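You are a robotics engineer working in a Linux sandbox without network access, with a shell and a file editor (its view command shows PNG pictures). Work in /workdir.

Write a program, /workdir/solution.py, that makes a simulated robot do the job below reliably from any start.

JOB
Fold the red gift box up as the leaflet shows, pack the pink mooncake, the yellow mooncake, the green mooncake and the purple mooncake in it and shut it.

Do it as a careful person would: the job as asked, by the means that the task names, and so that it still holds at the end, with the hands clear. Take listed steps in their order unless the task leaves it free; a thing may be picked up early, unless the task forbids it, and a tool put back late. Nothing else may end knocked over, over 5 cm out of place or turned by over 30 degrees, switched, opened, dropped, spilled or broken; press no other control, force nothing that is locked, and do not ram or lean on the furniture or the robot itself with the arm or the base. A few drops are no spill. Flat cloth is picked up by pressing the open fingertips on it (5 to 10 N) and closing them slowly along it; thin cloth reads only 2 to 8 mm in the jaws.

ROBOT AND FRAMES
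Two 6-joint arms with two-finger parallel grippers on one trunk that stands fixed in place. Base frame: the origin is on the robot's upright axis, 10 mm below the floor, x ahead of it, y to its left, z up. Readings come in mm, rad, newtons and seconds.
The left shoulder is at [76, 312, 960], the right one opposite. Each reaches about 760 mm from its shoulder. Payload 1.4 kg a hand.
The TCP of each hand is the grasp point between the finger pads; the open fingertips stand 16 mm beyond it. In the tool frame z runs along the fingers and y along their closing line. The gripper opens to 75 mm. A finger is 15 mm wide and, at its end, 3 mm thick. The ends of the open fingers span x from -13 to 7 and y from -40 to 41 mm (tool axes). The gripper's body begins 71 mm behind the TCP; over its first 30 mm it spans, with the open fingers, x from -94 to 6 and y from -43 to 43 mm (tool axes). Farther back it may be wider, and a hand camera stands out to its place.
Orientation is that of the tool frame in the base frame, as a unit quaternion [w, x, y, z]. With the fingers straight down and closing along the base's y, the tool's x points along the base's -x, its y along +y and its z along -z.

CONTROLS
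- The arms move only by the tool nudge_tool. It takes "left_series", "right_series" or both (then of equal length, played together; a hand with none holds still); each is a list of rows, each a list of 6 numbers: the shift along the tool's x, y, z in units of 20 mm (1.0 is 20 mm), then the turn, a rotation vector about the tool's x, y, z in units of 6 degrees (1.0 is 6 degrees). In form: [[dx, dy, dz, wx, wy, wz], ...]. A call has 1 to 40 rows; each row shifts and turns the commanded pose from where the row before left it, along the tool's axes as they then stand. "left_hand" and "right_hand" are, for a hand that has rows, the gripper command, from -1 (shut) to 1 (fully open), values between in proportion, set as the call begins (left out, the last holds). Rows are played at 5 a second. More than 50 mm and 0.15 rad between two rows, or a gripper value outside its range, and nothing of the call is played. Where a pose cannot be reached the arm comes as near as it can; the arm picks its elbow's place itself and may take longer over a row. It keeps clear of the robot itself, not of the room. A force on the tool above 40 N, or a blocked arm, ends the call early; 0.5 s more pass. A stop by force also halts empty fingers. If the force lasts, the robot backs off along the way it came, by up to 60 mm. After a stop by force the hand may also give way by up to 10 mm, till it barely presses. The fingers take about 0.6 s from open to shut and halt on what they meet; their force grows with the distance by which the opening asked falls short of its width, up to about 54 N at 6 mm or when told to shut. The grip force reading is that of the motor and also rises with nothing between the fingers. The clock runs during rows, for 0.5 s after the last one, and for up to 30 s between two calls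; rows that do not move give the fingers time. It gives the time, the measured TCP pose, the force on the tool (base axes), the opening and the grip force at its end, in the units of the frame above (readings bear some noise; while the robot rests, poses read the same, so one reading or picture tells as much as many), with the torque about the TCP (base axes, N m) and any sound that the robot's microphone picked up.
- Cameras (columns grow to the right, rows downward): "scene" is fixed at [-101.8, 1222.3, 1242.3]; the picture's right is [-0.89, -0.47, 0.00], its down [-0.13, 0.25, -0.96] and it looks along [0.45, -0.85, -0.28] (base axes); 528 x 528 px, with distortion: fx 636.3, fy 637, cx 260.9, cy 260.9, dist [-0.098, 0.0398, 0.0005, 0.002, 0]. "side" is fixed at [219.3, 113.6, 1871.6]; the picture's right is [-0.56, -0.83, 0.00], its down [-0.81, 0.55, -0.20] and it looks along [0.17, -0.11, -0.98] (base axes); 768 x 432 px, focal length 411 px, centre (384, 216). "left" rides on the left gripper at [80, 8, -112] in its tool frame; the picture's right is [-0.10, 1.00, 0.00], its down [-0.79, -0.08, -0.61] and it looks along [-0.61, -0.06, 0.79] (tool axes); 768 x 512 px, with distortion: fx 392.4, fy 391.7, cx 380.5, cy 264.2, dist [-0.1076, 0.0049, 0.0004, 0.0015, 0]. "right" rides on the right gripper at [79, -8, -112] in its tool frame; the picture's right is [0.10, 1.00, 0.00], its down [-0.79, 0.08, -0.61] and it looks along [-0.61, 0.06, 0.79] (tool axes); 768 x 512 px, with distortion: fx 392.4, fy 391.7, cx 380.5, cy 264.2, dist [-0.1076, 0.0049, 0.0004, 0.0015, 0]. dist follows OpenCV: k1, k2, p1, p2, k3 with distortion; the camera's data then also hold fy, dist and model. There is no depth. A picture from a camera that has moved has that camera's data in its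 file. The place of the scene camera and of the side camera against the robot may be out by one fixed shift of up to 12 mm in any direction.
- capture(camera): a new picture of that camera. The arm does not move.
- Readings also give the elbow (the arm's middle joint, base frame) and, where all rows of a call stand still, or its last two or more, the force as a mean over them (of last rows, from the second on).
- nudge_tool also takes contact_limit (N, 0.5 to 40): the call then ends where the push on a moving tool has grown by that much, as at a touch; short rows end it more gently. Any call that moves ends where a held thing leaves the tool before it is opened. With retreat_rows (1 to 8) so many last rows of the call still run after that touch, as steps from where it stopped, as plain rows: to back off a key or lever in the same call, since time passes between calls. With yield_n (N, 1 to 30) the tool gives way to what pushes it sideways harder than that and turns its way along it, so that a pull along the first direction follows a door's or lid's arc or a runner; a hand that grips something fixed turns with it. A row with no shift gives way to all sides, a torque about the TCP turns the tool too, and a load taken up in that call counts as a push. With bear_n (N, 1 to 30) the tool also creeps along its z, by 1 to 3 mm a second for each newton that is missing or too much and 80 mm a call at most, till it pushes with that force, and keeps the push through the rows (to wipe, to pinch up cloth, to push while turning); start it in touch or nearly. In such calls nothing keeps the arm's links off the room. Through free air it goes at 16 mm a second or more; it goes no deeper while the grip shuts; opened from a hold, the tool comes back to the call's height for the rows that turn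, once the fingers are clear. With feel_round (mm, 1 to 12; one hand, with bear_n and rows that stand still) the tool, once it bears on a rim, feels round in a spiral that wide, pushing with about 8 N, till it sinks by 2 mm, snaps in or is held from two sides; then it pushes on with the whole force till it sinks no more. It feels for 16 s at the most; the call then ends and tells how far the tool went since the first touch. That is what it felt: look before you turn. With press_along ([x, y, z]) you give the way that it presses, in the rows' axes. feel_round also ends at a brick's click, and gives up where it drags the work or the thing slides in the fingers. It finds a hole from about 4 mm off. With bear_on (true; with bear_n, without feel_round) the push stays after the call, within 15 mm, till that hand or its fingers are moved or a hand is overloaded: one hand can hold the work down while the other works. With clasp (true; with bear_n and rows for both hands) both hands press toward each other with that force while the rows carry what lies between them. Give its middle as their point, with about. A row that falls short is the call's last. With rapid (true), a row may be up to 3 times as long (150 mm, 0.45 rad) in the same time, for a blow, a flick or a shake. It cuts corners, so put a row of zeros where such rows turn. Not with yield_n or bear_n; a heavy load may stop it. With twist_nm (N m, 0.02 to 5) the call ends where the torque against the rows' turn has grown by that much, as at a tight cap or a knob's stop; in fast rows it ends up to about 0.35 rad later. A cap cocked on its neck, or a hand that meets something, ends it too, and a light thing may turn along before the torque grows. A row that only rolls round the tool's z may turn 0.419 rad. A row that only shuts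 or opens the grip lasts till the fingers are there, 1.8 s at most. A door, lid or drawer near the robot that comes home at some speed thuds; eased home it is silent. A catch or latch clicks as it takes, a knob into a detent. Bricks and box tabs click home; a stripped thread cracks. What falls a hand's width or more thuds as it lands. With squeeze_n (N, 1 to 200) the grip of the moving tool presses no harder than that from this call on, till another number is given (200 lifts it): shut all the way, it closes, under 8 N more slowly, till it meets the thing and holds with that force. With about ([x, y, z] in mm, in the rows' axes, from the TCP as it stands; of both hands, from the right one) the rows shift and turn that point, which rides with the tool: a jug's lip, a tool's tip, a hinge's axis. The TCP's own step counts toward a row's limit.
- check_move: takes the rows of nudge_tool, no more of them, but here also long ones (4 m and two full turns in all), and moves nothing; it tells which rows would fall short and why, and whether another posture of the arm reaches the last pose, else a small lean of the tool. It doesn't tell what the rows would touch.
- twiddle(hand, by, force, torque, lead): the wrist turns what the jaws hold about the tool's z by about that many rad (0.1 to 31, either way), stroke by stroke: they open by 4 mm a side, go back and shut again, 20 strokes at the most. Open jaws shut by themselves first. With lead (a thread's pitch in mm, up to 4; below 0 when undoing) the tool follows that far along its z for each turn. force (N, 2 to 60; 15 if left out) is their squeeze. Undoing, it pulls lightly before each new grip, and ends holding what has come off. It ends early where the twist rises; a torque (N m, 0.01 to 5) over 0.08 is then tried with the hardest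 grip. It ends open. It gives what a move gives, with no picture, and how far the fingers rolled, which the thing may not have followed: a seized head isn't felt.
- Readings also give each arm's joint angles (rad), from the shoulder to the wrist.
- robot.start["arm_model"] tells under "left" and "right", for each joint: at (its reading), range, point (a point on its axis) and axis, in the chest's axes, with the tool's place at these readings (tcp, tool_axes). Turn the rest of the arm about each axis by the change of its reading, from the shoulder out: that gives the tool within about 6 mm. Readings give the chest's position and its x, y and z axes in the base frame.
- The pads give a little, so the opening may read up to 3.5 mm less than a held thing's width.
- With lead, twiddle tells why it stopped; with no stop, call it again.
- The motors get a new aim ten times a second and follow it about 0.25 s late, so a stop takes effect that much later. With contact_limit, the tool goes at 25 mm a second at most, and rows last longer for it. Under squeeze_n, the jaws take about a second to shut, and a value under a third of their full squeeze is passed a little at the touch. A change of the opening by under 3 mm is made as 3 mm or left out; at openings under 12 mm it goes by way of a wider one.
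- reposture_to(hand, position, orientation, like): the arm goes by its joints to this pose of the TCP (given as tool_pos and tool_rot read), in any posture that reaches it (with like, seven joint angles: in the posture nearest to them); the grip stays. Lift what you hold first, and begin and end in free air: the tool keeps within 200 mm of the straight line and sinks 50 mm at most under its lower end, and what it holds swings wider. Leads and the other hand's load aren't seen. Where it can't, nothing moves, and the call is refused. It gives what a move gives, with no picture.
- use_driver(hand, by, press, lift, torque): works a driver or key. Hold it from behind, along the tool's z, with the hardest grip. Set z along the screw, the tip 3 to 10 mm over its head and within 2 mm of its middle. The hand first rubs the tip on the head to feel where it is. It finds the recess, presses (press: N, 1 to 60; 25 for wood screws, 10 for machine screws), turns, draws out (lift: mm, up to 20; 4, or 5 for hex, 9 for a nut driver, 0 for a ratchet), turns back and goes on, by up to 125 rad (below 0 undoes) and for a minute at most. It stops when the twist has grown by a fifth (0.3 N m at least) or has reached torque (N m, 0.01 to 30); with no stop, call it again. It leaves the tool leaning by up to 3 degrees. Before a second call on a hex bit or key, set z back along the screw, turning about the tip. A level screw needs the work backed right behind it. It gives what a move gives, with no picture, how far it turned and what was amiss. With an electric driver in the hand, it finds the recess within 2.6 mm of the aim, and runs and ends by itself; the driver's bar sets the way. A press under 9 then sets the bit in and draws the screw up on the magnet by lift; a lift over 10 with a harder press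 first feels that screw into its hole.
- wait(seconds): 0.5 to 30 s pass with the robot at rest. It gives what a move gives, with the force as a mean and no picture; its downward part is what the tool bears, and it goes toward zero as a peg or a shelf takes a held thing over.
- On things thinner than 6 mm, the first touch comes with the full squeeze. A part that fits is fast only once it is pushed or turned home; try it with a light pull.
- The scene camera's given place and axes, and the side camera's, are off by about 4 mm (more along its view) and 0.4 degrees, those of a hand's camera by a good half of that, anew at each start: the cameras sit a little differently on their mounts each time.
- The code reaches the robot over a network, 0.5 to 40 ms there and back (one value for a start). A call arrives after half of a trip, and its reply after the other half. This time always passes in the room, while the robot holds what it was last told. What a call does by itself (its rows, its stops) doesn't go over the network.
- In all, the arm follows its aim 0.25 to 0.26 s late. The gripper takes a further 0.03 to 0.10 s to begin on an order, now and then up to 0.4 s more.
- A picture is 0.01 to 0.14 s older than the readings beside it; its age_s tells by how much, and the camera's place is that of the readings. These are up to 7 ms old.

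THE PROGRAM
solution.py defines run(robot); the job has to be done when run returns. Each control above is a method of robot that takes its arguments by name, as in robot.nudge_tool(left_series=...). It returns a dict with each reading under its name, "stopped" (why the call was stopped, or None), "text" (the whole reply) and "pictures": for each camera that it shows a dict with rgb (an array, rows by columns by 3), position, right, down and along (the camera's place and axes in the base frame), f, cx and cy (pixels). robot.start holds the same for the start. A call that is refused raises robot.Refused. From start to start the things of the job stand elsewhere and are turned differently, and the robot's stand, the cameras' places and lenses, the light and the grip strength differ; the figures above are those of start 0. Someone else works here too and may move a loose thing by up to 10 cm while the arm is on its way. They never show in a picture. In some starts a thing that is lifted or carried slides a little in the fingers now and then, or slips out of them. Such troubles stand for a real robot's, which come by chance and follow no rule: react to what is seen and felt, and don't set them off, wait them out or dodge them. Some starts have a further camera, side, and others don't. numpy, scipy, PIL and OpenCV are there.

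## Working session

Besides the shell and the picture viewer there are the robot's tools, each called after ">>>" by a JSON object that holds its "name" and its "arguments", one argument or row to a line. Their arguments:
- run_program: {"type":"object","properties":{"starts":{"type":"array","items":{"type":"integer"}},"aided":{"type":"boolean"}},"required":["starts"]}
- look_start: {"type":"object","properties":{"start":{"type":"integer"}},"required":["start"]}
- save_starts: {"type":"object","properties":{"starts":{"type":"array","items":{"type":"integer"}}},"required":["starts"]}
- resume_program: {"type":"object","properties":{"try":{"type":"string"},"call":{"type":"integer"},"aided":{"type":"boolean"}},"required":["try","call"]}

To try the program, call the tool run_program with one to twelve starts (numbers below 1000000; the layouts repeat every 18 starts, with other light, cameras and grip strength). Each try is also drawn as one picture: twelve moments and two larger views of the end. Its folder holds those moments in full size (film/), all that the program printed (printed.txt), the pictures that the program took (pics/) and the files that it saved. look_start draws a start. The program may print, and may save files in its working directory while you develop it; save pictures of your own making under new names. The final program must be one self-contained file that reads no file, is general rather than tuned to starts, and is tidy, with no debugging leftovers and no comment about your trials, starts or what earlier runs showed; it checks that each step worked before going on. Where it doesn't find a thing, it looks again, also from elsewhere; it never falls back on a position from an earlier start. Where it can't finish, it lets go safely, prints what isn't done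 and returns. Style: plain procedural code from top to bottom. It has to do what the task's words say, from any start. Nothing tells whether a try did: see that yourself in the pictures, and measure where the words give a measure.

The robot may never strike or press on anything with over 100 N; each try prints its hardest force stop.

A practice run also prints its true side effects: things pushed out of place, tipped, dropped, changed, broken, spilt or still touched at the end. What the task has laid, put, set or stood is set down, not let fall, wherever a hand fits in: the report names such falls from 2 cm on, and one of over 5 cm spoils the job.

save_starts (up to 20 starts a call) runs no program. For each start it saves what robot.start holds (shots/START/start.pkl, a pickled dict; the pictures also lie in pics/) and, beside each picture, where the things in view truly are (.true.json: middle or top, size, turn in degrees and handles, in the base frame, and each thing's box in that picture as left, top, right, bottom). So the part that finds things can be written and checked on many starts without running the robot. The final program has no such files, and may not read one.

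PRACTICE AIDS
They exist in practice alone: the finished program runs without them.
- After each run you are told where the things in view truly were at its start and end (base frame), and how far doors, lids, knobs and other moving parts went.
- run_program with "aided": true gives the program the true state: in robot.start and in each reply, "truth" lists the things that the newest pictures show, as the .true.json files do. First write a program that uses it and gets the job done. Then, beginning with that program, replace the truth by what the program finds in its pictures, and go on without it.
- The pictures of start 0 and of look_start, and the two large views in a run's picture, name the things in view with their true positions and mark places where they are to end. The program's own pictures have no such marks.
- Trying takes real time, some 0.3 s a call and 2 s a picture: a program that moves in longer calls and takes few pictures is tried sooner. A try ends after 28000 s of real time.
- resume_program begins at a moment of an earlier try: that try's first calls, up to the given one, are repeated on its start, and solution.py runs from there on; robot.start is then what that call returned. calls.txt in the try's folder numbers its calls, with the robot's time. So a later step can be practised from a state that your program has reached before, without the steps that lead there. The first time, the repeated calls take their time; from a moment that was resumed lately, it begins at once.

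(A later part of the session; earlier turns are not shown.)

```bash
cd /workdir && wc -l src/* && cat src/a_core.py
```

```text
  362 src/a_core.py
  202 src/b_see.py
  124 src/b_table.py
  107 src/c_look.py
  119 src/d_cakes.py
   76 src/e_place.py
  196 src/f_walls.py
  127 src/g_sides.py
   51 src/h_pack.py
  119 src/i_lid.py
   26 src/y_run.py
  129 src/z_dev.py
 1638 total
"""Fold the red gift box as its leaflet shows, pack the four mooncakes and shut it.

Lengths are in mm. The box frame has its origin on the table under the middle of the box's
floor, with u to the box's right and v toward its lid.
"""
import cv2
import numpy as np
from scipy.ndimage import map_coordinates
from scipy.optimize import least_squares
from scipy.spatial.transform import Rotation

HANDS = ("left", "right")
SIDE = {"left": -1, "right": 1}
OTHER = {"left": "right", "right": "left"}


class Unfinished(Exception):
    """A step that cannot be completed."""


def tries(trouble, count=3):
    """Number the attempts at a step, and give up when they have run out."""
    yield from range(count)
    raise Unfinished(trouble)


# ---------------------------------------------------------------- rotations

DOWN = np.diag([-1.0, 1.0, -1.0])
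UP = np.array([0.0, 0.0, 1.0])
FREE = np.zeros(3)


def rot(vector):
    return cv2.Rodrigues(np.asarray(vector, float))[0]


def unrot(matrix):
    return Rotation.from_matrix(matrix).as_rotvec()


def turn(axis, degrees):
    return rot(np.eye(3)["xyz".index(axis)] * np.radians(degrees))


def cos(degrees):
    return np.cos(np.radians(degrees))


def sin(degrees):
    return np.sin(np.radians(degrees))


def wrap(degrees, period=360):
    return (degrees + period / 2) % period - period / 2


def between(a, marks, values):
    """Interpolate between tuples."""
    return np.array([np.interp(a, marks, column) for column in zip(*values)])


# ---------------------------------------------------------------- the blank

CARD = 2.5


def cut_blank():
    """Each panel's parent, a point on its crease, the way it extends from there, and its outline."""
    def both(half):
        return half + [(-u, v) for u, v in half[::-1]]

    panels = {
        "floor": (None, None, None, both([(88.5, -64), (88.5, 64)])),
        "front wall": ("floor", (0, -64), (0, -1), both([(4, -113), (12.5, -122.7), (86, -122.7), (86, -64)])),
        "back wall": ("floor", (0, 64), (0, 1), both([(86, 64), (86, 122.7)])),
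        "lid": ("back wall", (0, 122.7), (0, 1), both([(78, 122.7), (78, 246.3)])),
        "tuck flap": ("lid", (0, 246.3), (0, 1), both([(73, 246.3), (73, 280), (70, 290), (62, 297.5), (52, 300.3)])),
    }
    ear = [(85.2, 68.2), (141.5, 68.2), (145.7, 72.5), (145.7, 104.6), (120.7, 118.4), (85.2, 120.7)]
    wing = [(77.5, 125), (87, 127.3), (97, 134), (107, 144.6), (117, 159.7), (126.6, 178.4), (126.6, 224.3),
            (77.5, 241.5)]
    for side, s in SIDE.items():
        for name, parent, outline in (
                ("outer wall", "floor", [(88.5, -66.3), (146.5, -66.3), (146.5, 66.3), (88.5, 66.3)]),
                ("wall top", side + " outer wall", [(146.5, -61.8), (153, -61.8), (153, 61.8), (146.5, 61.8)]),
                ("inner wall", side + " wall top", [(153, -61.6), (210.3, -58.7), (210.3, 58.7), (153, 61.6)]),
                ("front ear", "front wall", [(u, -v) for u, v in ear]),
                ("back ear", "back wall", ear),
                ("lid wing", "lid", wing)):
            panels[f"{side} {name}"] = (parent, (s * outline[0][0], 0), (s, 0), [(s * u, v) for u, v in outline])
    return panels


PANELS = cut_blank()
CREASES = list(PANELS)[1:]

# ---------------------------------------------------------------- what the pictures tell
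# One vector holds the box's place (x, y, table height, heading in degrees), its creases' angles
# (degrees), each arm's errors (joint zeros, then its mount's shift and tilt, then its camera's
# tilt, in mrad and mm), each fixed camera's errors, and the leeway granted to each hand's newest picture.

BOX = np.arange(4)
FOLD = {name: 4 + i for i, name in enumerate(CREASES)}
ERRORS = {"left": np.arange(20, 35), "right": np.arange(35, 50), "scene": np.arange(50, 56), "side": np.arange(56, 62)}
LEEWAY = {"left": np.arange(62, 68), "right": np.arange(68, 74)}
ARM_DOUBT = [30, 30, 30, 60, 50, 60, 8, 5, 5, 10, 15, 5, 4, 4, 4]
CAMERA_DOUBT = [8, 8, 8, 7, 7, 7]
ARM_USUAL = [0, 0, 0, 0, 0, 0, 7, 0, 0, 0, -18, 0, 0, 0, 0]
belief = np.r_[np.zeros(20), ARM_USUAL * 2, np.zeros(24)]
covariance = np.diag(np.r_[30, 30, 20, 5, [0.01] * 16, ARM_DOUBT * 2, CAMERA_DOUBT * 2, [1, 1, 1, 4, 4, 4] * 2] ** 2.0)


def doubt(indices, amount):
    """Allow for these figures having changed by about this much."""
    covariance[indices, indices] += np.square(amount)


def angle(crease):
    return belief[FOLD[crease]]


def panel_frames(state):
    """For each panel, the rotation and shift that take its flat outline into the base frame."""
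    frames = {"floor": (turn("z", state[3]), state[:3] + CARD / 2 * UP)}
    for name in CREASES:
        parent, crease, way, _ = PANELS[name]
        rotation, shift = frames[parent]
        fold = rot(np.array([way[1], -way[0], 0]) * np.radians(state[FOLD[name]]))
        crease = np.array([*crease, 0])
        frames[name] = (rotation @ fold, shift + rotation @ (crease - fold @ crease))
    return frames


# ---------------------------------------------------------------- the arms
# A pose is the place of the point between the fingers' ends, and the tool's axes.

TIP = 16
SINKING = 80  # mm a second at most
JOINT_LOW = np.array([-2.583, -1.535, 0.035, -1.535, 0.035, -2.059])
JOINT_HIGH = np.array([3.019, 2.059, 3.054, 1.535, 3.106, 2.059])
STIFFNESS = np.array([80, 80, 80, 10, 10, 10]) * 1000.0  # N mm per rad
FRICTION = np.array([6, 19, 14, 15, 15, 17]) / 1000      # rad that a joint trails its aim
SAG = np.array([0, -2, -2, 0, 0, 0]) / 1000              # rad
PLAY = np.array([4, 3, 0, 3.5, 4.5, 4]) / 1000           # rad that a link trails its motor
FLEX = np.array([0, 1.8, 0.5, 21, 16, 0]) / 1000         # rad per N m of the arm's own weight
arms = {hand: {} for hand in HANDS}
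notes = {"clicks": 0, "holder": None, "done": []}


def forward(hand, joints):
    """The nominal pose at these joint angles, and the torque of the arm's weight on each joint."""
    s = -SIDE[hand]
    points = np.array([[60, 0, 919], [80, 0, 960], [80, 0, 1224], [325, 0, 1284], [364.5, 0, 1210], [325, 0, 1175],
                       [281, 0, 1027.7]]) + [0, 300 * s, 0]
    axes = np.array([[0, 0, -s], [0, 1, 0], [0, 1, 0], [0, 1, 0], [s, 0, 0], [0, 0, s]], float)
    tool = DOWN
    for i, change in enumerate(joints - np.array([0, 0, 1, 1, 1, 0]) * np.pi / 2):
        step = rot(axes[i] * change)
        points[i + 1:] = points[i] + (points[i + 1:] - points[i]) @ step.T
        axes[i + 1:] = axes[i + 1:] @ step.T
        tool = step @ tool
    centres = np.array([points[0], points[1:3].mean(0), points[2:4].mean(0), points[3], points[4],
                        points[6] + tool @ [-30, 0, -120]])
    borne = np.triu(np.ones((6, 6))) * [0, 11.8, 9.8, 4.4, 3.9, 7.8]
    moment = (borne @ centres - borne.sum(1)[:, None] * points[:6]) / 1000
    return points[6], tool, moment[:, 0] * axes[:, 1] - moment[:, 1] * axes[:, 0]


def inverse(hand, place, tool):
    """The nominal joint angles for a pose, and how far they are from a limit (below 0: out of reach)."""
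    s = -SIDE[hand]
    wrist = place + tool @ [-44, 0, -182.3] - [60, 300 * s, 960]
    bearing = np.arctan2(wrist[1], wrist[0])
    local = rot([0, 0, -bearing]) @ tool @ DOWN
    pitch = np.arctan2(local[0, 2], local[2, 2])
    roll = -np.arcsin(np.clip(local[1, 2], -1, 1))
    spin = np.arctan2(local[1, 0], local[1, 1])
    out, up = np.hypot(wrist[0], wrist[1]) - 20 + 74 * np.sin(pitch), wrist[2] + 74 * np.cos(pitch)
    span, upper, fore = np.hypot(out, up), 264, np.hypot(245, 60)
    bend = np.arccos(np.clip((span ** 2 - upper ** 2 - fore ** 2) / (2 * upper * fore), -1, 1))
    shoulder = np.arctan2(out, up) - np.arctan2(fore * np.sin(bend), upper + fore * np.cos(bend))
    elbow = bend + np.arctan2(60, 245)
    joints = np.array([-s * bearing, shoulder, elbow, np.pi + pitch - shoulder - elbow, np.pi / 2 + s * roll, s * spin])
    return joints, min((joints - JOINT_LOW).min(), (JOINT_HIGH - joints).min(), (512 - span) / 100)


def true_pose(hand, joints, drift, state):
    """Where the hand really is when its joints read so, having last moved the way of drift."""
    error = state[ERRORS[hand]]
    place, tool, _ = forward(hand, joints + error[:6] / 1000 + FLEX * forward(hand, joints)[2] - PLAY * drift)
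    mount, tilt = np.array([60, -300 * SIDE[hand], 920]), rot(error[9:12] / 1000)
    return mount + error[6:9] + tilt @ (place - mount), tilt @ tool


def joints_for(hand, place, tool, *_):
    """The joint readings that really bring the hand to a pose, and how far they are from a limit."""
    error = belief[ERRORS[hand]]
    mount, tilt = np.array([60, -300 * SIDE[hand], 920]), rot(error[9:12] / 1000)
    joints, margin = inverse(hand, mount + tilt.T @ (place - mount - error[6:9]), tilt.T @ tool)
    stretched = margin < min((joints - JOINT_LOW).min(), (JOINT_HIGH - joints).min())
    joints = joints - error[:6] / 1000
    joints -= FLEX * forward(hand, joints)[2]
    return joints, min((joints - JOINT_LOW).min(), (JOINT_HIGH - joints).min(), margin if stretched else np.inf)


def take_readings(reply):
    notes["clicks"] += sum(line.count("click") for line in reply.get("text", "").splitlines() if line.startswith("heard"))
    for hand, arm in arms.items():
        tool = Rotation.from_quat(np.roll(reply[hand + "_tool_rot"], -1)).as_matrix()
        arm["read"] = (np.array(reply[hand + "_tool_pos"]) + TIP * tool[:, 2], tool)
        arm["joints"] = inverse(hand, *arm["read"])[0]
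        arm["force"] = np.array(reply[hand + "_contact_force"])
        arm["torque"] = np.array(reply[hand + "_wrist_torque"])
        arm["gap"] = reply[hand + "_finger_gap"]


def where(hand):
    return true_pose(hand, arms[hand]["joints"], arms[hand]["drift"], belief)


def aim_of(hand):
    return true_pose(hand, arms[hand]["aim"], 0, belief)


def start_afresh(robot):
    """Tell both hands to be where they have got to, so that their commands are known again after a stop."""
    for hand, arm in arms.items():
        place, tool = arm["read"]
        arm.update(told=arm["read"], aim=arm["joints"], drift=np.zeros(6), push=np.zeros(3))
        try:
            robot.reposture_to(hand=hand, position=(place - TIP * tool[:, 2]).tolist(), like=np.insert(arm["joints"], 2, 0).tolist(),
                               orientation=np.roll(Rotation.from_matrix(tool).as_quat(), 1).tolist())
        except robot.Refused as refusal:
            say('REFUSED', refusal)


def command_for(hand, place, tool, push, lead):
    """The pose to tell a soft arm so that it gets to this one and pushes with this force.

    lead is 1 to make up for the joints' friction, 0 to let it hold them where they are.
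    """
    arm = arms[hand]
    joints = np.clip(joints_for(hand, place, tool)[0], JOINT_LOW, JOINT_HIGH)
    arm["drift"] = np.clip(arm["drift"] + 8 * lead * (joints - arm["aim"]) / FRICTION, -1, 1)
    arm["aim"], arm["push"] = joints, push
    told = joints + SAG + (lead * FRICTION + PLAY) * arm["drift"]
    if push.any():
        here = forward(hand, joints)[0]
        told += [(forward(hand, joints + step)[0] - here) @ push for step in np.eye(6) * 1e-4] / STIFFNESS * 1e4
    return forward(hand, np.clip(told, JOINT_LOW + 0.01, JOINT_HIGH - 0.01))[:2]


def eased(hand, place, tool, push):
    """A goal with the hand turned as little as it takes to be within the arm's reach."""
    for _ in range(12):
        if joints_for(hand, place, tool)[1] > 0.02:
            break
        tool = max((turn(axis, way) @ tool for axis in "xyz" for way in (-2, 2)), key=lambda axes: joints_for(hand, place, axes)[1])
    return place, tool, push


def blend(first, second, share):
    return first[0] + (second[0] - first[0]) * share, first[1] @ rot(unrot(first[1].T @ second[1]) * share)


def steps_between(first, second, length, swing):
    return int(max(np.linalg.norm(second[0] - first[0]) / length,
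                   np.linalg.norm(unrot(first[1].T @ second[1])) / swing)) + 1


def move(robot, ways, speed=150, rest=0.0, gap=None, lead=1, **options):
    """Move hands, in step, through their lists of a place, the tool's axes and the push (N) to give there."""
    poses = {hand: [(*aim_of(hand), arms[hand]["push"])] for hand in ways}
    for goals in zip(*ways.values()):
        legs = {hand: (poses[hand][-1], eased(hand, *goal)) for hand, goal in zip(ways, goals)}
        count = max(max(steps_between(old, new, speed / 5, 0.12), int(np.linalg.norm(new[2] - old[2]) / 10) + 1,
                        int((old[0][2] - new[0][2]) / (SINKING / 5)) + 1) for old, new in legs.values())
        for hand, (old, new) in legs.items():
            poses[hand] += [(*blend(old, new, share), old[2] + (new[2] - old[2]) * share)
                            for share in np.linspace(0, 1, count + 1)[1:]]
    for hand in ways:
        if min(joints_for(hand, *pose)[1] for pose in poses[hand][1:]) < -0.25:
            raise Unfinished(f"the {hand} hand cannot reach far enough")
    rows = {hand: [] for hand in ways}
    for goals in list(zip(*poses.values()))[1:]:
        legs = {hand: (arms[hand]["told"], command_for(hand, *goal, lead)) for hand, goal in zip(ways, goals)}
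        parts = max(steps_between(*leg, 46, 0.145) for leg in legs.values())
        for hand, leg in legs.items():
            for part in range(parts):
                (old, old_tool), (new, new_tool) = arms[hand]["told"], blend(*leg, (part + 1) / parts)
                shift = old_tool.T @ (new - TIP * new_tool[:, 2] - old + TIP * old_tool[:, 2])
                rows[hand].append(np.r_[shift / 20, np.degrees(unrot(old_tool.T @ new_tool)) / 6].tolist())
                arms[hand]["told"] = (new, new_tool)
    for hand in ways:
        rows[hand] += [[0.0] * 6] * round(rest * 5)
        if gap is not None:
            options[hand + "_hand"] = gap / 37.5 - 1
    for first in range(0, len(rows[hand]), 40):
        reply = robot.nudge_tool(**{hand + "_series": rows[hand][first:first + 40] for hand in ways}, **options)
        take_readings(reply)
        if reply["stopped"] or "out of reach" in reply["text"]:
            start_afresh(robot)
            if "left the tool" in (reply["stopped"] or ""):
                break
            raise Unfinished(reply["stopped"] or "a hand could not get to where it was sent")
    return reply


def grip(robot, hand, gap, squeeze=200, seconds=0.8):
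    """Open or shut a hand that stands still; give the reply."""
    reply = robot.nudge_tool(**{hand + "_series": [[0.0] * 6] * round(seconds * 5), hand + "_hand": gap / 37.5 - 1},
                             squeeze_n=squeeze)
    take_readings(reply)
    if reply["stopped"]:
        start_afresh(robot)
    return reply


def sole(tool):
    """How far the lowest corner of the shut fingers' end lies below its middle."""
    return np.array([0, 0, 5.5 * abs(tool[2, 0]) + 3 * abs(tool[2, 1])])


def box_pose(hand, place, attitude=(0, 0, 0), push=(0, 0, 0), jaw=0, box=belief):
    """A goal in the box frame, mirrored for the left hand so that u counts toward the hand's own side.

    The attitude is in degrees: from pointing down with the jaws closing along u, the hand spins (its
    camera outward), leans (its fingers inward) and rakes (its fingers toward the lid). The point
    placed lies jaw mm along the closing line, toward the outer finger.
    """
    (spin, lean, rake), s, heading = attitude, SIDE[hand], turn("z", box[3])
    tool = heading @ turn("z", 90) @ turn("x", s * lean) @ turn("y", -rake) @ turn("z", s * spin) @ DOWN
    mirrored = heading * [s, 1, 1]
    return box[:3] + mirrored @ place + s * jaw * tool[:, 1] + sole(tool), tool, mirrored @ push


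def in_box(hand):
    """Where the fingers' end is, in the same mirrored box frame."""
    place, tool = where(hand)
    return turn("z", -belief[3]) @ (place - sole(tool) - belief[:3]) * [SIDE[hand], 1, 1]


def go(robot, hands, *goals, **options):
    """Move one hand, or both alike, through goals given as for box_pose."""
    hands = [hands] if hands in HANDS else hands
    move(robot, {hand: [box_pose(hand, *goal) for goal in goals] for hand in hands}, **options)


def shifted(hand, pose, shift=(0, 0, 0), push=(0, 0, 0)):
    """A goal that lies this far from a pose, in the mirrored box frame."""
    mirrored = turn("z", belief[3]) * [SIDE[hand], 1, 1]
    return pose[0] + mirrored @ shift, pose[1], mirrored @ push


def hinged(pose, v, z, degrees, push=(0, 0, 0)):
    """A goal that is a pose swung, top toward the box's front, about a line along u."""
    heading = turn("z", belief[3])
    centre, swing = belief[:3] + heading @ [0, v, z], heading @ turn("x", degrees) @ heading.T
    return centre + swing @ (pose[0] - centre), swing @ pose[1], heading @ push
```

```bash
cd /workdir && cat src/h_pack.py src/i_lid.py src/y_run.py src/z_dev.py
```

```text
# ---------------------------------------------------------------- packing

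def lay_in(robot, hand, colour):
    """Carry the held mooncake to its place in the box; tell whether it got there."""
    u, v, tilt = SLOTS[colour] * np.array([SIDE[hand], 1, 1])
    place, tool = where(hand)
    v -= (cakes[colour] - place)[:2] @ np.cross(tool[:, 1], UP)[:2]
    attitude = (0, 0, tilt)
    beside = (240, 0, 55), attitude
    move(robot, {hand: [shifted(hand, aim_of(hand), 40 * UP), box_pose(hand, *beside)]}, speed=120)
    for goals, speed in (([(140, -15, 82), (u, min(v, 15), 82), (u, v, 42)], 120), ([(u, v, 8)], 35)):
        if has_cake(hand):
            go(robot, hand, *[(goal, attitude) for goal in goals], speed=speed, rest=0.2)
    arrived = has_cake(hand)
    grip(robot, hand, 54)
    pose = aim_of(hand)
    move(robot, {hand: [shifted(hand, pose, (0, -4, 34))]}, speed=70)
    move(robot, {hand: [shifted(hand, pose, (0, -12, 80)), box_pose(hand, (200, -20, 120), attitude)]})
    return arrived


def shows_in_box(shots, colour):
    """Whether a hand's picture shows a mooncake's colour through the box's opening."""
    rim = belief[:3] + corners((-78, 78), (-58, 58), (58,)) @ turn("z", -belief[3])
    return any(cv2.pointPolygonTest(cv2.convexHull(np.float32(project(shot, camera_pose(shot, belief), rim))), patch.mean(0), False) > 0
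               for shot in shots if shot["camera"] in HANDS for patch in colour_patches(shot, colour) if cv2.contourArea(patch) > 300)


def pack(robot):
    clasp(robot, None)
    look(robot)
    for colour in SLOTS:
        for _ in tries(f"the {colour} mooncake is not packed", 9):
            if colour not in cakes:
                break
            hand = "left" if cakes[colour][1] > belief[1] else "right"
            grasp = grasp_for(hand, cakes[colour], SLOTS[colour][2] + np.array([0, 4, -4]), obstacles(colour))
            go(robot, hand, ((260, np.clip(cakes[colour][0] - belief[0] - 80, 0, 160), 150), (20, 10, 25)), speed=200)
            if grasp is None:
                plan = plan_move(colour, (abs(GRID - belief[:2] - [20, -310 * SIDE[hand]]) < [110, 130]).all(-1))
                if plan is None:
                    raise Unfinished(f"the {colour} mooncake is out of reach")
                move_cake(robot, *plan)
            elif take_cake(robot, hand, colour, grasp):
                arrived = lay_in(robot, hand, colour)
                if shows_in_box(look(robot), colour) or arrived:
                    del cakes[colour]
                else:
                    find_cake(robot, colour)


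# ---------------------------------------------------------------- the lid

def on_flap(hand, panel, spot, slant, angles, back=0.0):
    """A goal with one of the lid's flaps between the jaws, the fingers slanting inward from above."""
    state, s = belief.copy(), SIDE[hand]
    state[[FOLD[name] for name in angles]] = list(angles.values())
    rotation, shift = panel_frames(state)[panel]
    along, across = np.array([-s * sin(slant), -cos(slant), 0]), np.array([s * cos(slant), -sin(slant), 0])
    return rotation @ ([s * spot[0], spot[1], 0] - back * along) + shift, rotation @ np.array([across, np.cross(along, across), along]).T, FREE


def twist_flap(robot, hand, name, spot, slant, stages):
    def flap(lid, a, back=0.0):
        return on_flap(hand, name, spot, slant, {"lid": lid, name: a}, back)
    def meet(back):
        return flap(angle("lid"), angle(name), back)[0], *flap(max(angle("lid"), 0), angle(name))[1:]
    move(robot, {hand: [box_pose(hand, (220, 0, 170), (60, 40, 10)), meet(60), meet(35)]}, gap=40, rest=0.2)
    move(robot, {hand: [meet(0)]}, speed=70)
    grip(robot, hand, 0, 25, 1.2)
    move(robot, {hand: [flap(*stage) for stage in stages]}, speed=70, rest=3)
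    snap(robot, 'scene')
    lid, a = stages[-1]
    move(robot, {hand: [flap(lid, 0.8 * a), flap(lid / 2, 0.58 * a)]}, speed=70)
    grip(robot, hand, 25)
    move(robot, {hand: [flap(lid / 2, 0.58 * a, 50), box_pose(hand, (200, -20, 180), (40, 40, 20))]})


def lid_wing(robot, hand):
    twist_flap(robot, hand, hand + " lid wing", (108, 203), 55, [(6, a) for a in (20, 40, 60, 80, 100)])


def tuck_flap(robot, hand):
    twist_flap(robot, hand, "tuck flap", (45, 266), 68, [(0, 15), (-6, 35), (-12, 55), (-16, 75), (-18, 95)])


def set_wing(robot, hand):
    def jaws(u, ahead, force=0.0):
        return on_panel(hand, "lid", (u, 185), {}, -ahead)[0], (90, 77, 0), (-force, 0, 0)
    go(robot, hand, ((220, 30, 150), (80, 60, 0)), jaws(120, 5), gap=46, rest=0.2)
    go(robot, hand, jaws(95, 5, 1), jaws(70, 7, 3), jaws(54, 6, 2), speed=50)
    grip(robot, hand, 0, 12, 3)
    snap(robot, hand)
    go(robot, hand, jaws(54, 28), gap=75, squeeze_n=200, speed=25)
    go(robot, hand, jaws(125, 28), ((220, 30, 150), (80, 60, 0)), speed=100)


def follow(robot, hand, goals):
    """Go through goals against springy card, pushing harder wherever the hand falls short."""
    extra = FREE
    for goal in goals:
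        place, tool, push = box_pose(hand, *goal)
        move(robot, {hand: [(place, tool, push + extra)]}, speed=35, rest=0.2)
        extra = np.clip(extra + 0.14 * (place - where(hand)[0]), -3, 3)


def shut_lid(robot, hand):
    """Lower the lid by its tuck flap, guide that in behind the front wall, and press the lid home."""
    other = OTHER[hand]
    def on_tuck(lid, a, radius, force=0.0, down=0.0, clear=1):
        place, normal = on_panel(hand, "tuck flap", (0, 246.3 + radius), {"lid": lid, "tuck flap": a}, clear)
        return place, (90, 35, np.interp(lid, (50, 75), (12, 26))), force * normal - down * UP, -29
    def on_lid(lid, v, rake, force=0.0, clear=1):
        place, normal = on_panel(hand, "lid", (0, v), {"lid": lid}, clear)
        return place, (90, 35, rake), force * normal, 37.5
    lid, a = angle("lid"), angle("tuck flap")
    go(robot, other, ((200, 100, 120), (0, 50, 0)), ((110, 95, 40), (0, 52, 0)), gap=0)
    go(robot, hand, ((150, 20, 240), (70, 45, 15)), on_tuck(lid, a, 44, 0, 0, 24), gap=58, rest=0.2)
    go(robot, hand, on_tuck(lid, a, 36), *[on_tuck(b, a + 6, 36, 2) for b in (10, 25, 36) if b > lid], speed=50)
    go(robot, other, ((5, 80, 14), (8, 52, 0)), rest=0.2, speed=100)
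    go(robot, other, ((0, 73, 1), (8, 52, 0)), speed=35)
    bear_down(robot, other, 14)
    belief[:3] += turn("z", belief[3]) @ [0, 2, 0]
    follow(robot, hand, [on_tuck(*stage) for stage in ((42, 78, 36, 3.5), (47, 98, 36, 5), (51, 112, 36, 5, 1), (54, 114, 35, 5, 1),
                                                       (59, 114, 34, 5, 1.5), (65, 113, 33, 4.5, 1.5), (71, 109, 31, 4, 2), (77, 102, 29, 2.5, 2.5))])
    go(robot, hand, (*on_lid(77, 182, 10, 3)[:3], 29), speed=35)
    go(robot, hand, on_lid(80, 182, 0, 4), on_lid(90, 182, -10, 8), gap=75, speed=35, rest=3)
    go(robot, hand, on_lid(86, 182, -10), on_lid(80, 182, 0, 0, 50), speed=35)
    go(robot, hand, ((40, -20, 190), (90, 35, 0)))
    let_go(robot, other, (140, 20, 50))


def press_lid(robot, hand):
    go(robot, hand, ((60, -45, 150), (90, 30, 10)), ((0, -45, 110), (90, 30, 10)), gap=0)
    go(robot, hand, ((0, -48, 63), (90, 30, 10), -3 * UP), ((0, -48, 60), (90, 30, 10), -12 * UP), speed=35, rest=6)
    go(robot, hand, ((0, -48, 66), (90, 30, 10)), ((0, -48, 100), (90, 30, 10)), speed=35)


def fold_lid_flaps(robot):
    for hand in HANDS:
        wing = hand + " lid wing"
        clasp(robot, OTHER[hand])
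        look(robot)
        for _ in tries("the lid's flaps do not stay folded", 7):
            if angle(wing) < 40:
                lid_wing(robot, hand)
                look(robot, {wing: 55, "lid": 0})
            elif hand == "right" and angle("tuck flap") < 35:
                tuck_flap(robot, hand)
                look(robot, {"tuck flap": 49, "lid": 0})
            elif angle(wing) < 82:
                set_wing(robot, hand)
                look(robot, {wing: 98, "lid": 0})
            else:
                break
    clasp(robot, None)


def shut(robot):
    look(robot)
    for _ in tries("the lid is not shut", 2):
        if angle("back wall") + angle("lid") > 175:
            return
        if angle("lid") > 70:
            press_lid(robot, "right")
        else:
            shut_lid(robot, "right")
        look(robot, {"lid": 90, "tuck flap": 90})


# ---------------------------------------------------------------- the job

STEPS = {"finding the things": find_things, "laying the blank ready": lay_ready, "raising the back wall": raise_back,
         "raising the front wall": raise_front, "standing the back wall upright": stand_back_wall,
         "folding the ears in": fold_ears, "raising the side walls": raise_sides, "locking the side walls": lock_sides,
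         "packing the mooncakes": pack, "folding the lid's flaps": fold_lid_flaps, "shutting the lid": shut}


def withdraw(robot):
    """Open both hands and take them up and away from the box."""
    for hand in HANDS:
        place, tool = where(hand)
        move(robot, {hand: [(place + 2 * UP, tool, FREE)]}, gap=min(arms[hand]["gap"] + 20, 75), squeeze_n=200, rest=0.4)
        move(robot, {hand: [(place - 50 * tool[:, 2] + rise * UP, tool, FREE) for rise in (15, 60)]}, speed=80)
    notes["holder"] = None


def run(robot):
    take_readings(robot.start)
    for arm in arms.values():
        arm.update(told=arm["read"], aim=arm["joints"], drift=np.zeros(6), push=FREE, mount=np.zeros(3))
    for name, step in STEPS.items():
        step(robot)
    park(robot, HANDS)



# ======== development harness
import pickle as _pk, sys as _sys
np.set_printoptions(precision=1, suppress=True, linewidth=200)
D = dict(n=0, log=[], tr={}, shown={}, sur=False, quiet=False)
def say(*a):
    if D['sur']:
        if not D['quiet']: print(*a)
    else:
        with open('out.txt', 'a') as f: print(*a, file=f)
def _short(n): return ''.join(w[0] for w in n.replace('red gift box ', '').split()).upper()
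def fmt(v, d=0): return '(' + ' '.join(('%.' + str(d) + 'f') % (round(x, d) + 0.) for x in v) + ')'
def _state(full=False):
    o = []
    for n, t in D['tr'].items():
        if 'now' in t: s = '%d' % round(t['now'])
        elif 'yaw' in t and 'centre' in t: s = '%.0f,%.0f,%.0f/%.0f' % (*t['centre'], t['yaw']) + ('t%d' % t['tilt'] if t.get('tilt', 0) >= 1 else '')
        else: continue
        v = np.array([t['now']] if 'now' in t else [*t['centre'], t['yaw'], t.get('tilt', 0)])
        if (full and s != '0') or np.abs(v - D['shown'].get(n, 0)).max() > (1.5 if 'now' in t else 2.5): o.append(_short(n) + '=' + s); D['shown'][n] = v
    return ' '.join(sorted(o))
def _lf():
    if 'leaflet' in notes and 'lf' not in D: D['lf'] = cv2.imencode('.png', np.uint8(notes['leaflet'] / 2))[1]
    return D.get('lf')
def _notes(nt):
    nt = dict(nt or {}); cakes.clear(); cakes.update(nt.pop('cakes', {})); lf = nt.pop('lf', None); notes.update(nt)
    if lf is not None: notes['leaflet'] = np.float32(cv2.imdecode(lf, 0)) * 2
def _saved(): return _pk.dumps((belief, covariance, arms, D['n'], dict(D['tr'], off={'off': D['off']}) if 'off' in D else D['tr'], dict({k: v for k, v in notes.items() if k != 'leaflet'}, cakes=cakes, lf=_lf())))
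_MID = {'inner wall': (181.5, 0), 'front ear': (113.5, -91.8), 'back ear': (113.5, 91.8), 'wall top': (150, 0), 'outer wall': (117.6, 0), 'front wall': (0, -93), 'back wall': (0, 93), 'lid wing': (98.3, 186.3), 'lid': (0, 184.3), 'tuck flap': (0, 272)}
def _infer(truth):
    T = {t['name'][13:]: t for t in truth if 'now' in t}; B = D['tr'].get('red gift box')
    if D['sur'] or not T or not B or B.get('tilt', 0) > 1: return
    up = lambda n: [] if n == 'floor' else [n] + up(PANELS[n][0])
    hid = sorted({p for n in T for p in up(n)} - set(T))
    if not hid: return
    st = np.zeros(74); st[:4] = *B['centre'][:2], B['centre'][2] - 1.25, B['yaw']
    for n in CREASES: st[FOLD[n]] = true_angle(n)
    ix = [FOLD[n] for n in hid]; x0 = st[ix].copy()
    def res(x):
        st[ix] = x; F = panel_frames(st); r = [(x - x0) * .03]
        for n, t in T.items():
            u, v = _MID[n.replace('left ', '').replace('right ', '')]; r.append(F[n][0] @ [-u if 'left' in n else u, v, 0] + F[n][1] - t['centre'])
        return np.concatenate(r)
    for n, x, o in zip(hid, least_squares(res, x0, max_nfev=8).x, x0):
        if abs(x - o) > 3: D['tr']['red gift box ' + n] = dict(name=n, now=x)
class _Spy:
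    def __init__(o, r):
        o.r = r; o.start = r.start; o.Refused = r.Refused; o.keep(r.start, 0)
    def keep(o, r, n=1):
        D['n'] += n; D['last'] = r
        for t in r.get('truth') or []: D['tr'][t['name']] = t
        _infer(r.get('truth') or [])
        if not D['sur']: D['log'].append(dict(r, n=D['n'], saved=_saved()))
        s = [l for l in (r.get('text') or '').split('\n') if 'of reach' in l or 'sound' in l or 'heard' in l or 'click' in l or 'thud' in l]
        if s and n: say('   SOUND', s)
        return r
    def __getattr__(o, k): return lambda **a: o.keep(getattr(o.r, k)(**a))
_move = move
def move(robot, ways, **k):
    f = _sys._getframe(1)
    while f.f_code.co_name in ('go',): f = f.f_back
    n = len(list(ways.values())[0])
    if D.get('split') and n > 1 and f.f_code.co_name in D['split']:
        for i in range(n): r = move(robot, {h: w[i:i + 1] for h, w in ways.items()}, **dict(k, rest=k.get('rest', 0) * (i == n - 1)))
        return r
    try: return _move(robot, ways, **k)
    finally:
        o = []
        for h in ways:
            B = turn('z', -belief[3]) * np.array([[SIDE[h]], [1], [1]]); a = B @ (aim_of(h)[0] - sole(aim_of(h)[1]) - belief[:3]); m = min(joints_for(h, *w)[1] for w in ways[h])
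            o += [h[0] + fmt(a) + 'e' + fmt(in_box(h) - a) + 'F' + fmt(B @ arms[h]['force']) + ('g%.1f/%.0f' % (arms[h]['gap'], D['last'].get(h + '_gripper_force', 0)) if 1 < arms[h]['gap'] < 74 else '') + ('LIM%.2f' % m if m < .02 else '')]
        say(D['n'], f.f_code.co_name[:7], *o, _state(), D['last'].get('hits', ''), (D['last'].get('stopped') or '')[:70])
        if D['sur']: robot.r.shot('%d' % D['n'])
_grip = grip
def grip(robot, h, *a, **k):
    r = _grip(robot, h, *a, **k); say(D['n'], 'grip', h[0], a, fmt(in_box(h)), 'g%.1f/%.0f' % (arms[h]['gap'], r.get(h + '_gripper_force', 0)), _state(), r['stopped'] or ''); return r
def true_angle(n): return D["tr"].get("red gift box " + n, {}).get("now") or 0
def from_truth(folds=True):
    t = D['tr']['red gift box']; belief[:4] = *t['centre'][:2], t['centre'][2] - 1.25, t['yaw']
    for n in CREASES if folds else (): belief[FOLD[n]] = true_angle(n) or 0
def refresh():
    if 'off' not in D:
        b = belief[:4].copy(); from_truth(); D['off'] = b - belief[:4]
    z = belief[2]; from_truth(); belief[:4] += D['off']; belief[2] = z
def snap(robot, *cams):
    if D.get('snap'):
        for c in cams: robot.capture(camera=c)
def truth_state():
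    t = D['tr']['red gift box']; st = belief.copy(); st[[0, 1, 3]] = *t['centre'][:2], t['yaw']
    D.setdefault('off', np.r_[belief[:3] - st[:3], wrap(belief[3] - st[3])]); st[:4] += D['off']
    for n in CREASES: st[FOLD[n]] = true_angle(n)
    return st
_look = look
def look(robot, expected={}, slid=4):
    D['log'].append(dict(n=-1, look=(expected, slid), saved=_saved()))
    shots = _look(robot, expected, slid)
    if 'red gift box' not in D['tr']:
        say(D['n'], 'LOOK', fmt([100 * agreement(s, belief)[0] for s in shots]), fmt(belief[[0, 1, 3]]), *['%s=%.0f' % (_short(n), angle(n)) for n in CREASES if abs(angle(n)) > 3]); return shots
    st = truth_state(); e = belief - st; e[3] = wrap(e[3])
    say(D['n'], 'LOOK', fmt([100 * agreement(s, belief)[0] for s in shots]), 'e' + fmt(e[[0, 1, 3]], 1), *['%s=%.0f%+.0f' % (_short(n), true_angle(n), e[FOLD[n]]) for n in CREASES if n in expected or abs(e[FOLD[n]]) > 6])
    if D.get('cheat'):
        bad = np.abs(e[:20]) > np.r_[6, 6, 9, 4, [10] * 16]; belief[:20][bad] = st[:20][bad]
    return shots
def job(robot, last=None):
    for name, step in STEPS.items():
        if name not in notes['done']:
            say(D['n'], 'STEP', name, 't=%.0f' % D['last'].get('t', 0), _state(True)); step(robot); notes['done'].append(name)
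            [e for e in D['log'] if e['n'] == D['n']][-1]['saved'] = _saved()
        if step is last: return
    park(robot, HANDS)
def run(robot):
    take_readings(robot.start) if 'left_tool_pos' in robot.start else None
    if globals().get('SAVED'):
        import zlib; here = np.r_[robot.start['left_tool_pos'], robot.start['right_tool_pos']] if 'left_tool_pos' in robot.start else 0
        b, c, a, D['n'], D['tr'], nt = _pk.loads(zlib.decompress(min(SAVED, key=lambda s: np.linalg.norm(np.array(s[0]) - here))[1])); belief[:62] = b[:62]; covariance[:62, :62] = c[:62, :62]; arms.update(a)
        _notes(nt)
        D.update(D['tr'].pop('off', {}))
        if 'left_tool_pos' in robot.start: take_readings(robot.start)
    else:
        for arm in arms.values(): arm.update(told=arm['read'], aim=arm['joints'], drift=np.zeros(6), push=np.zeros(3), mount=np.zeros(3))
    robot = _Spy(robot)
    try: main(robot)
    except Unfinished as e: say('UNFINISHED', e)
    finally:
        say('END t=%.0f' % D['last'].get('t', 0), _state(True))
        if not D['sur']:
            for e in D['log']:
                e['pictures'] = {c: dict(p, rgb=cv2.imencode('.jpg', p['rgb'], [1, 96])[1]) for c, p in (e.get('pictures') or {}).items()}
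            _pk.dump(D['log'], open('log.pkl', 'wb'))
```

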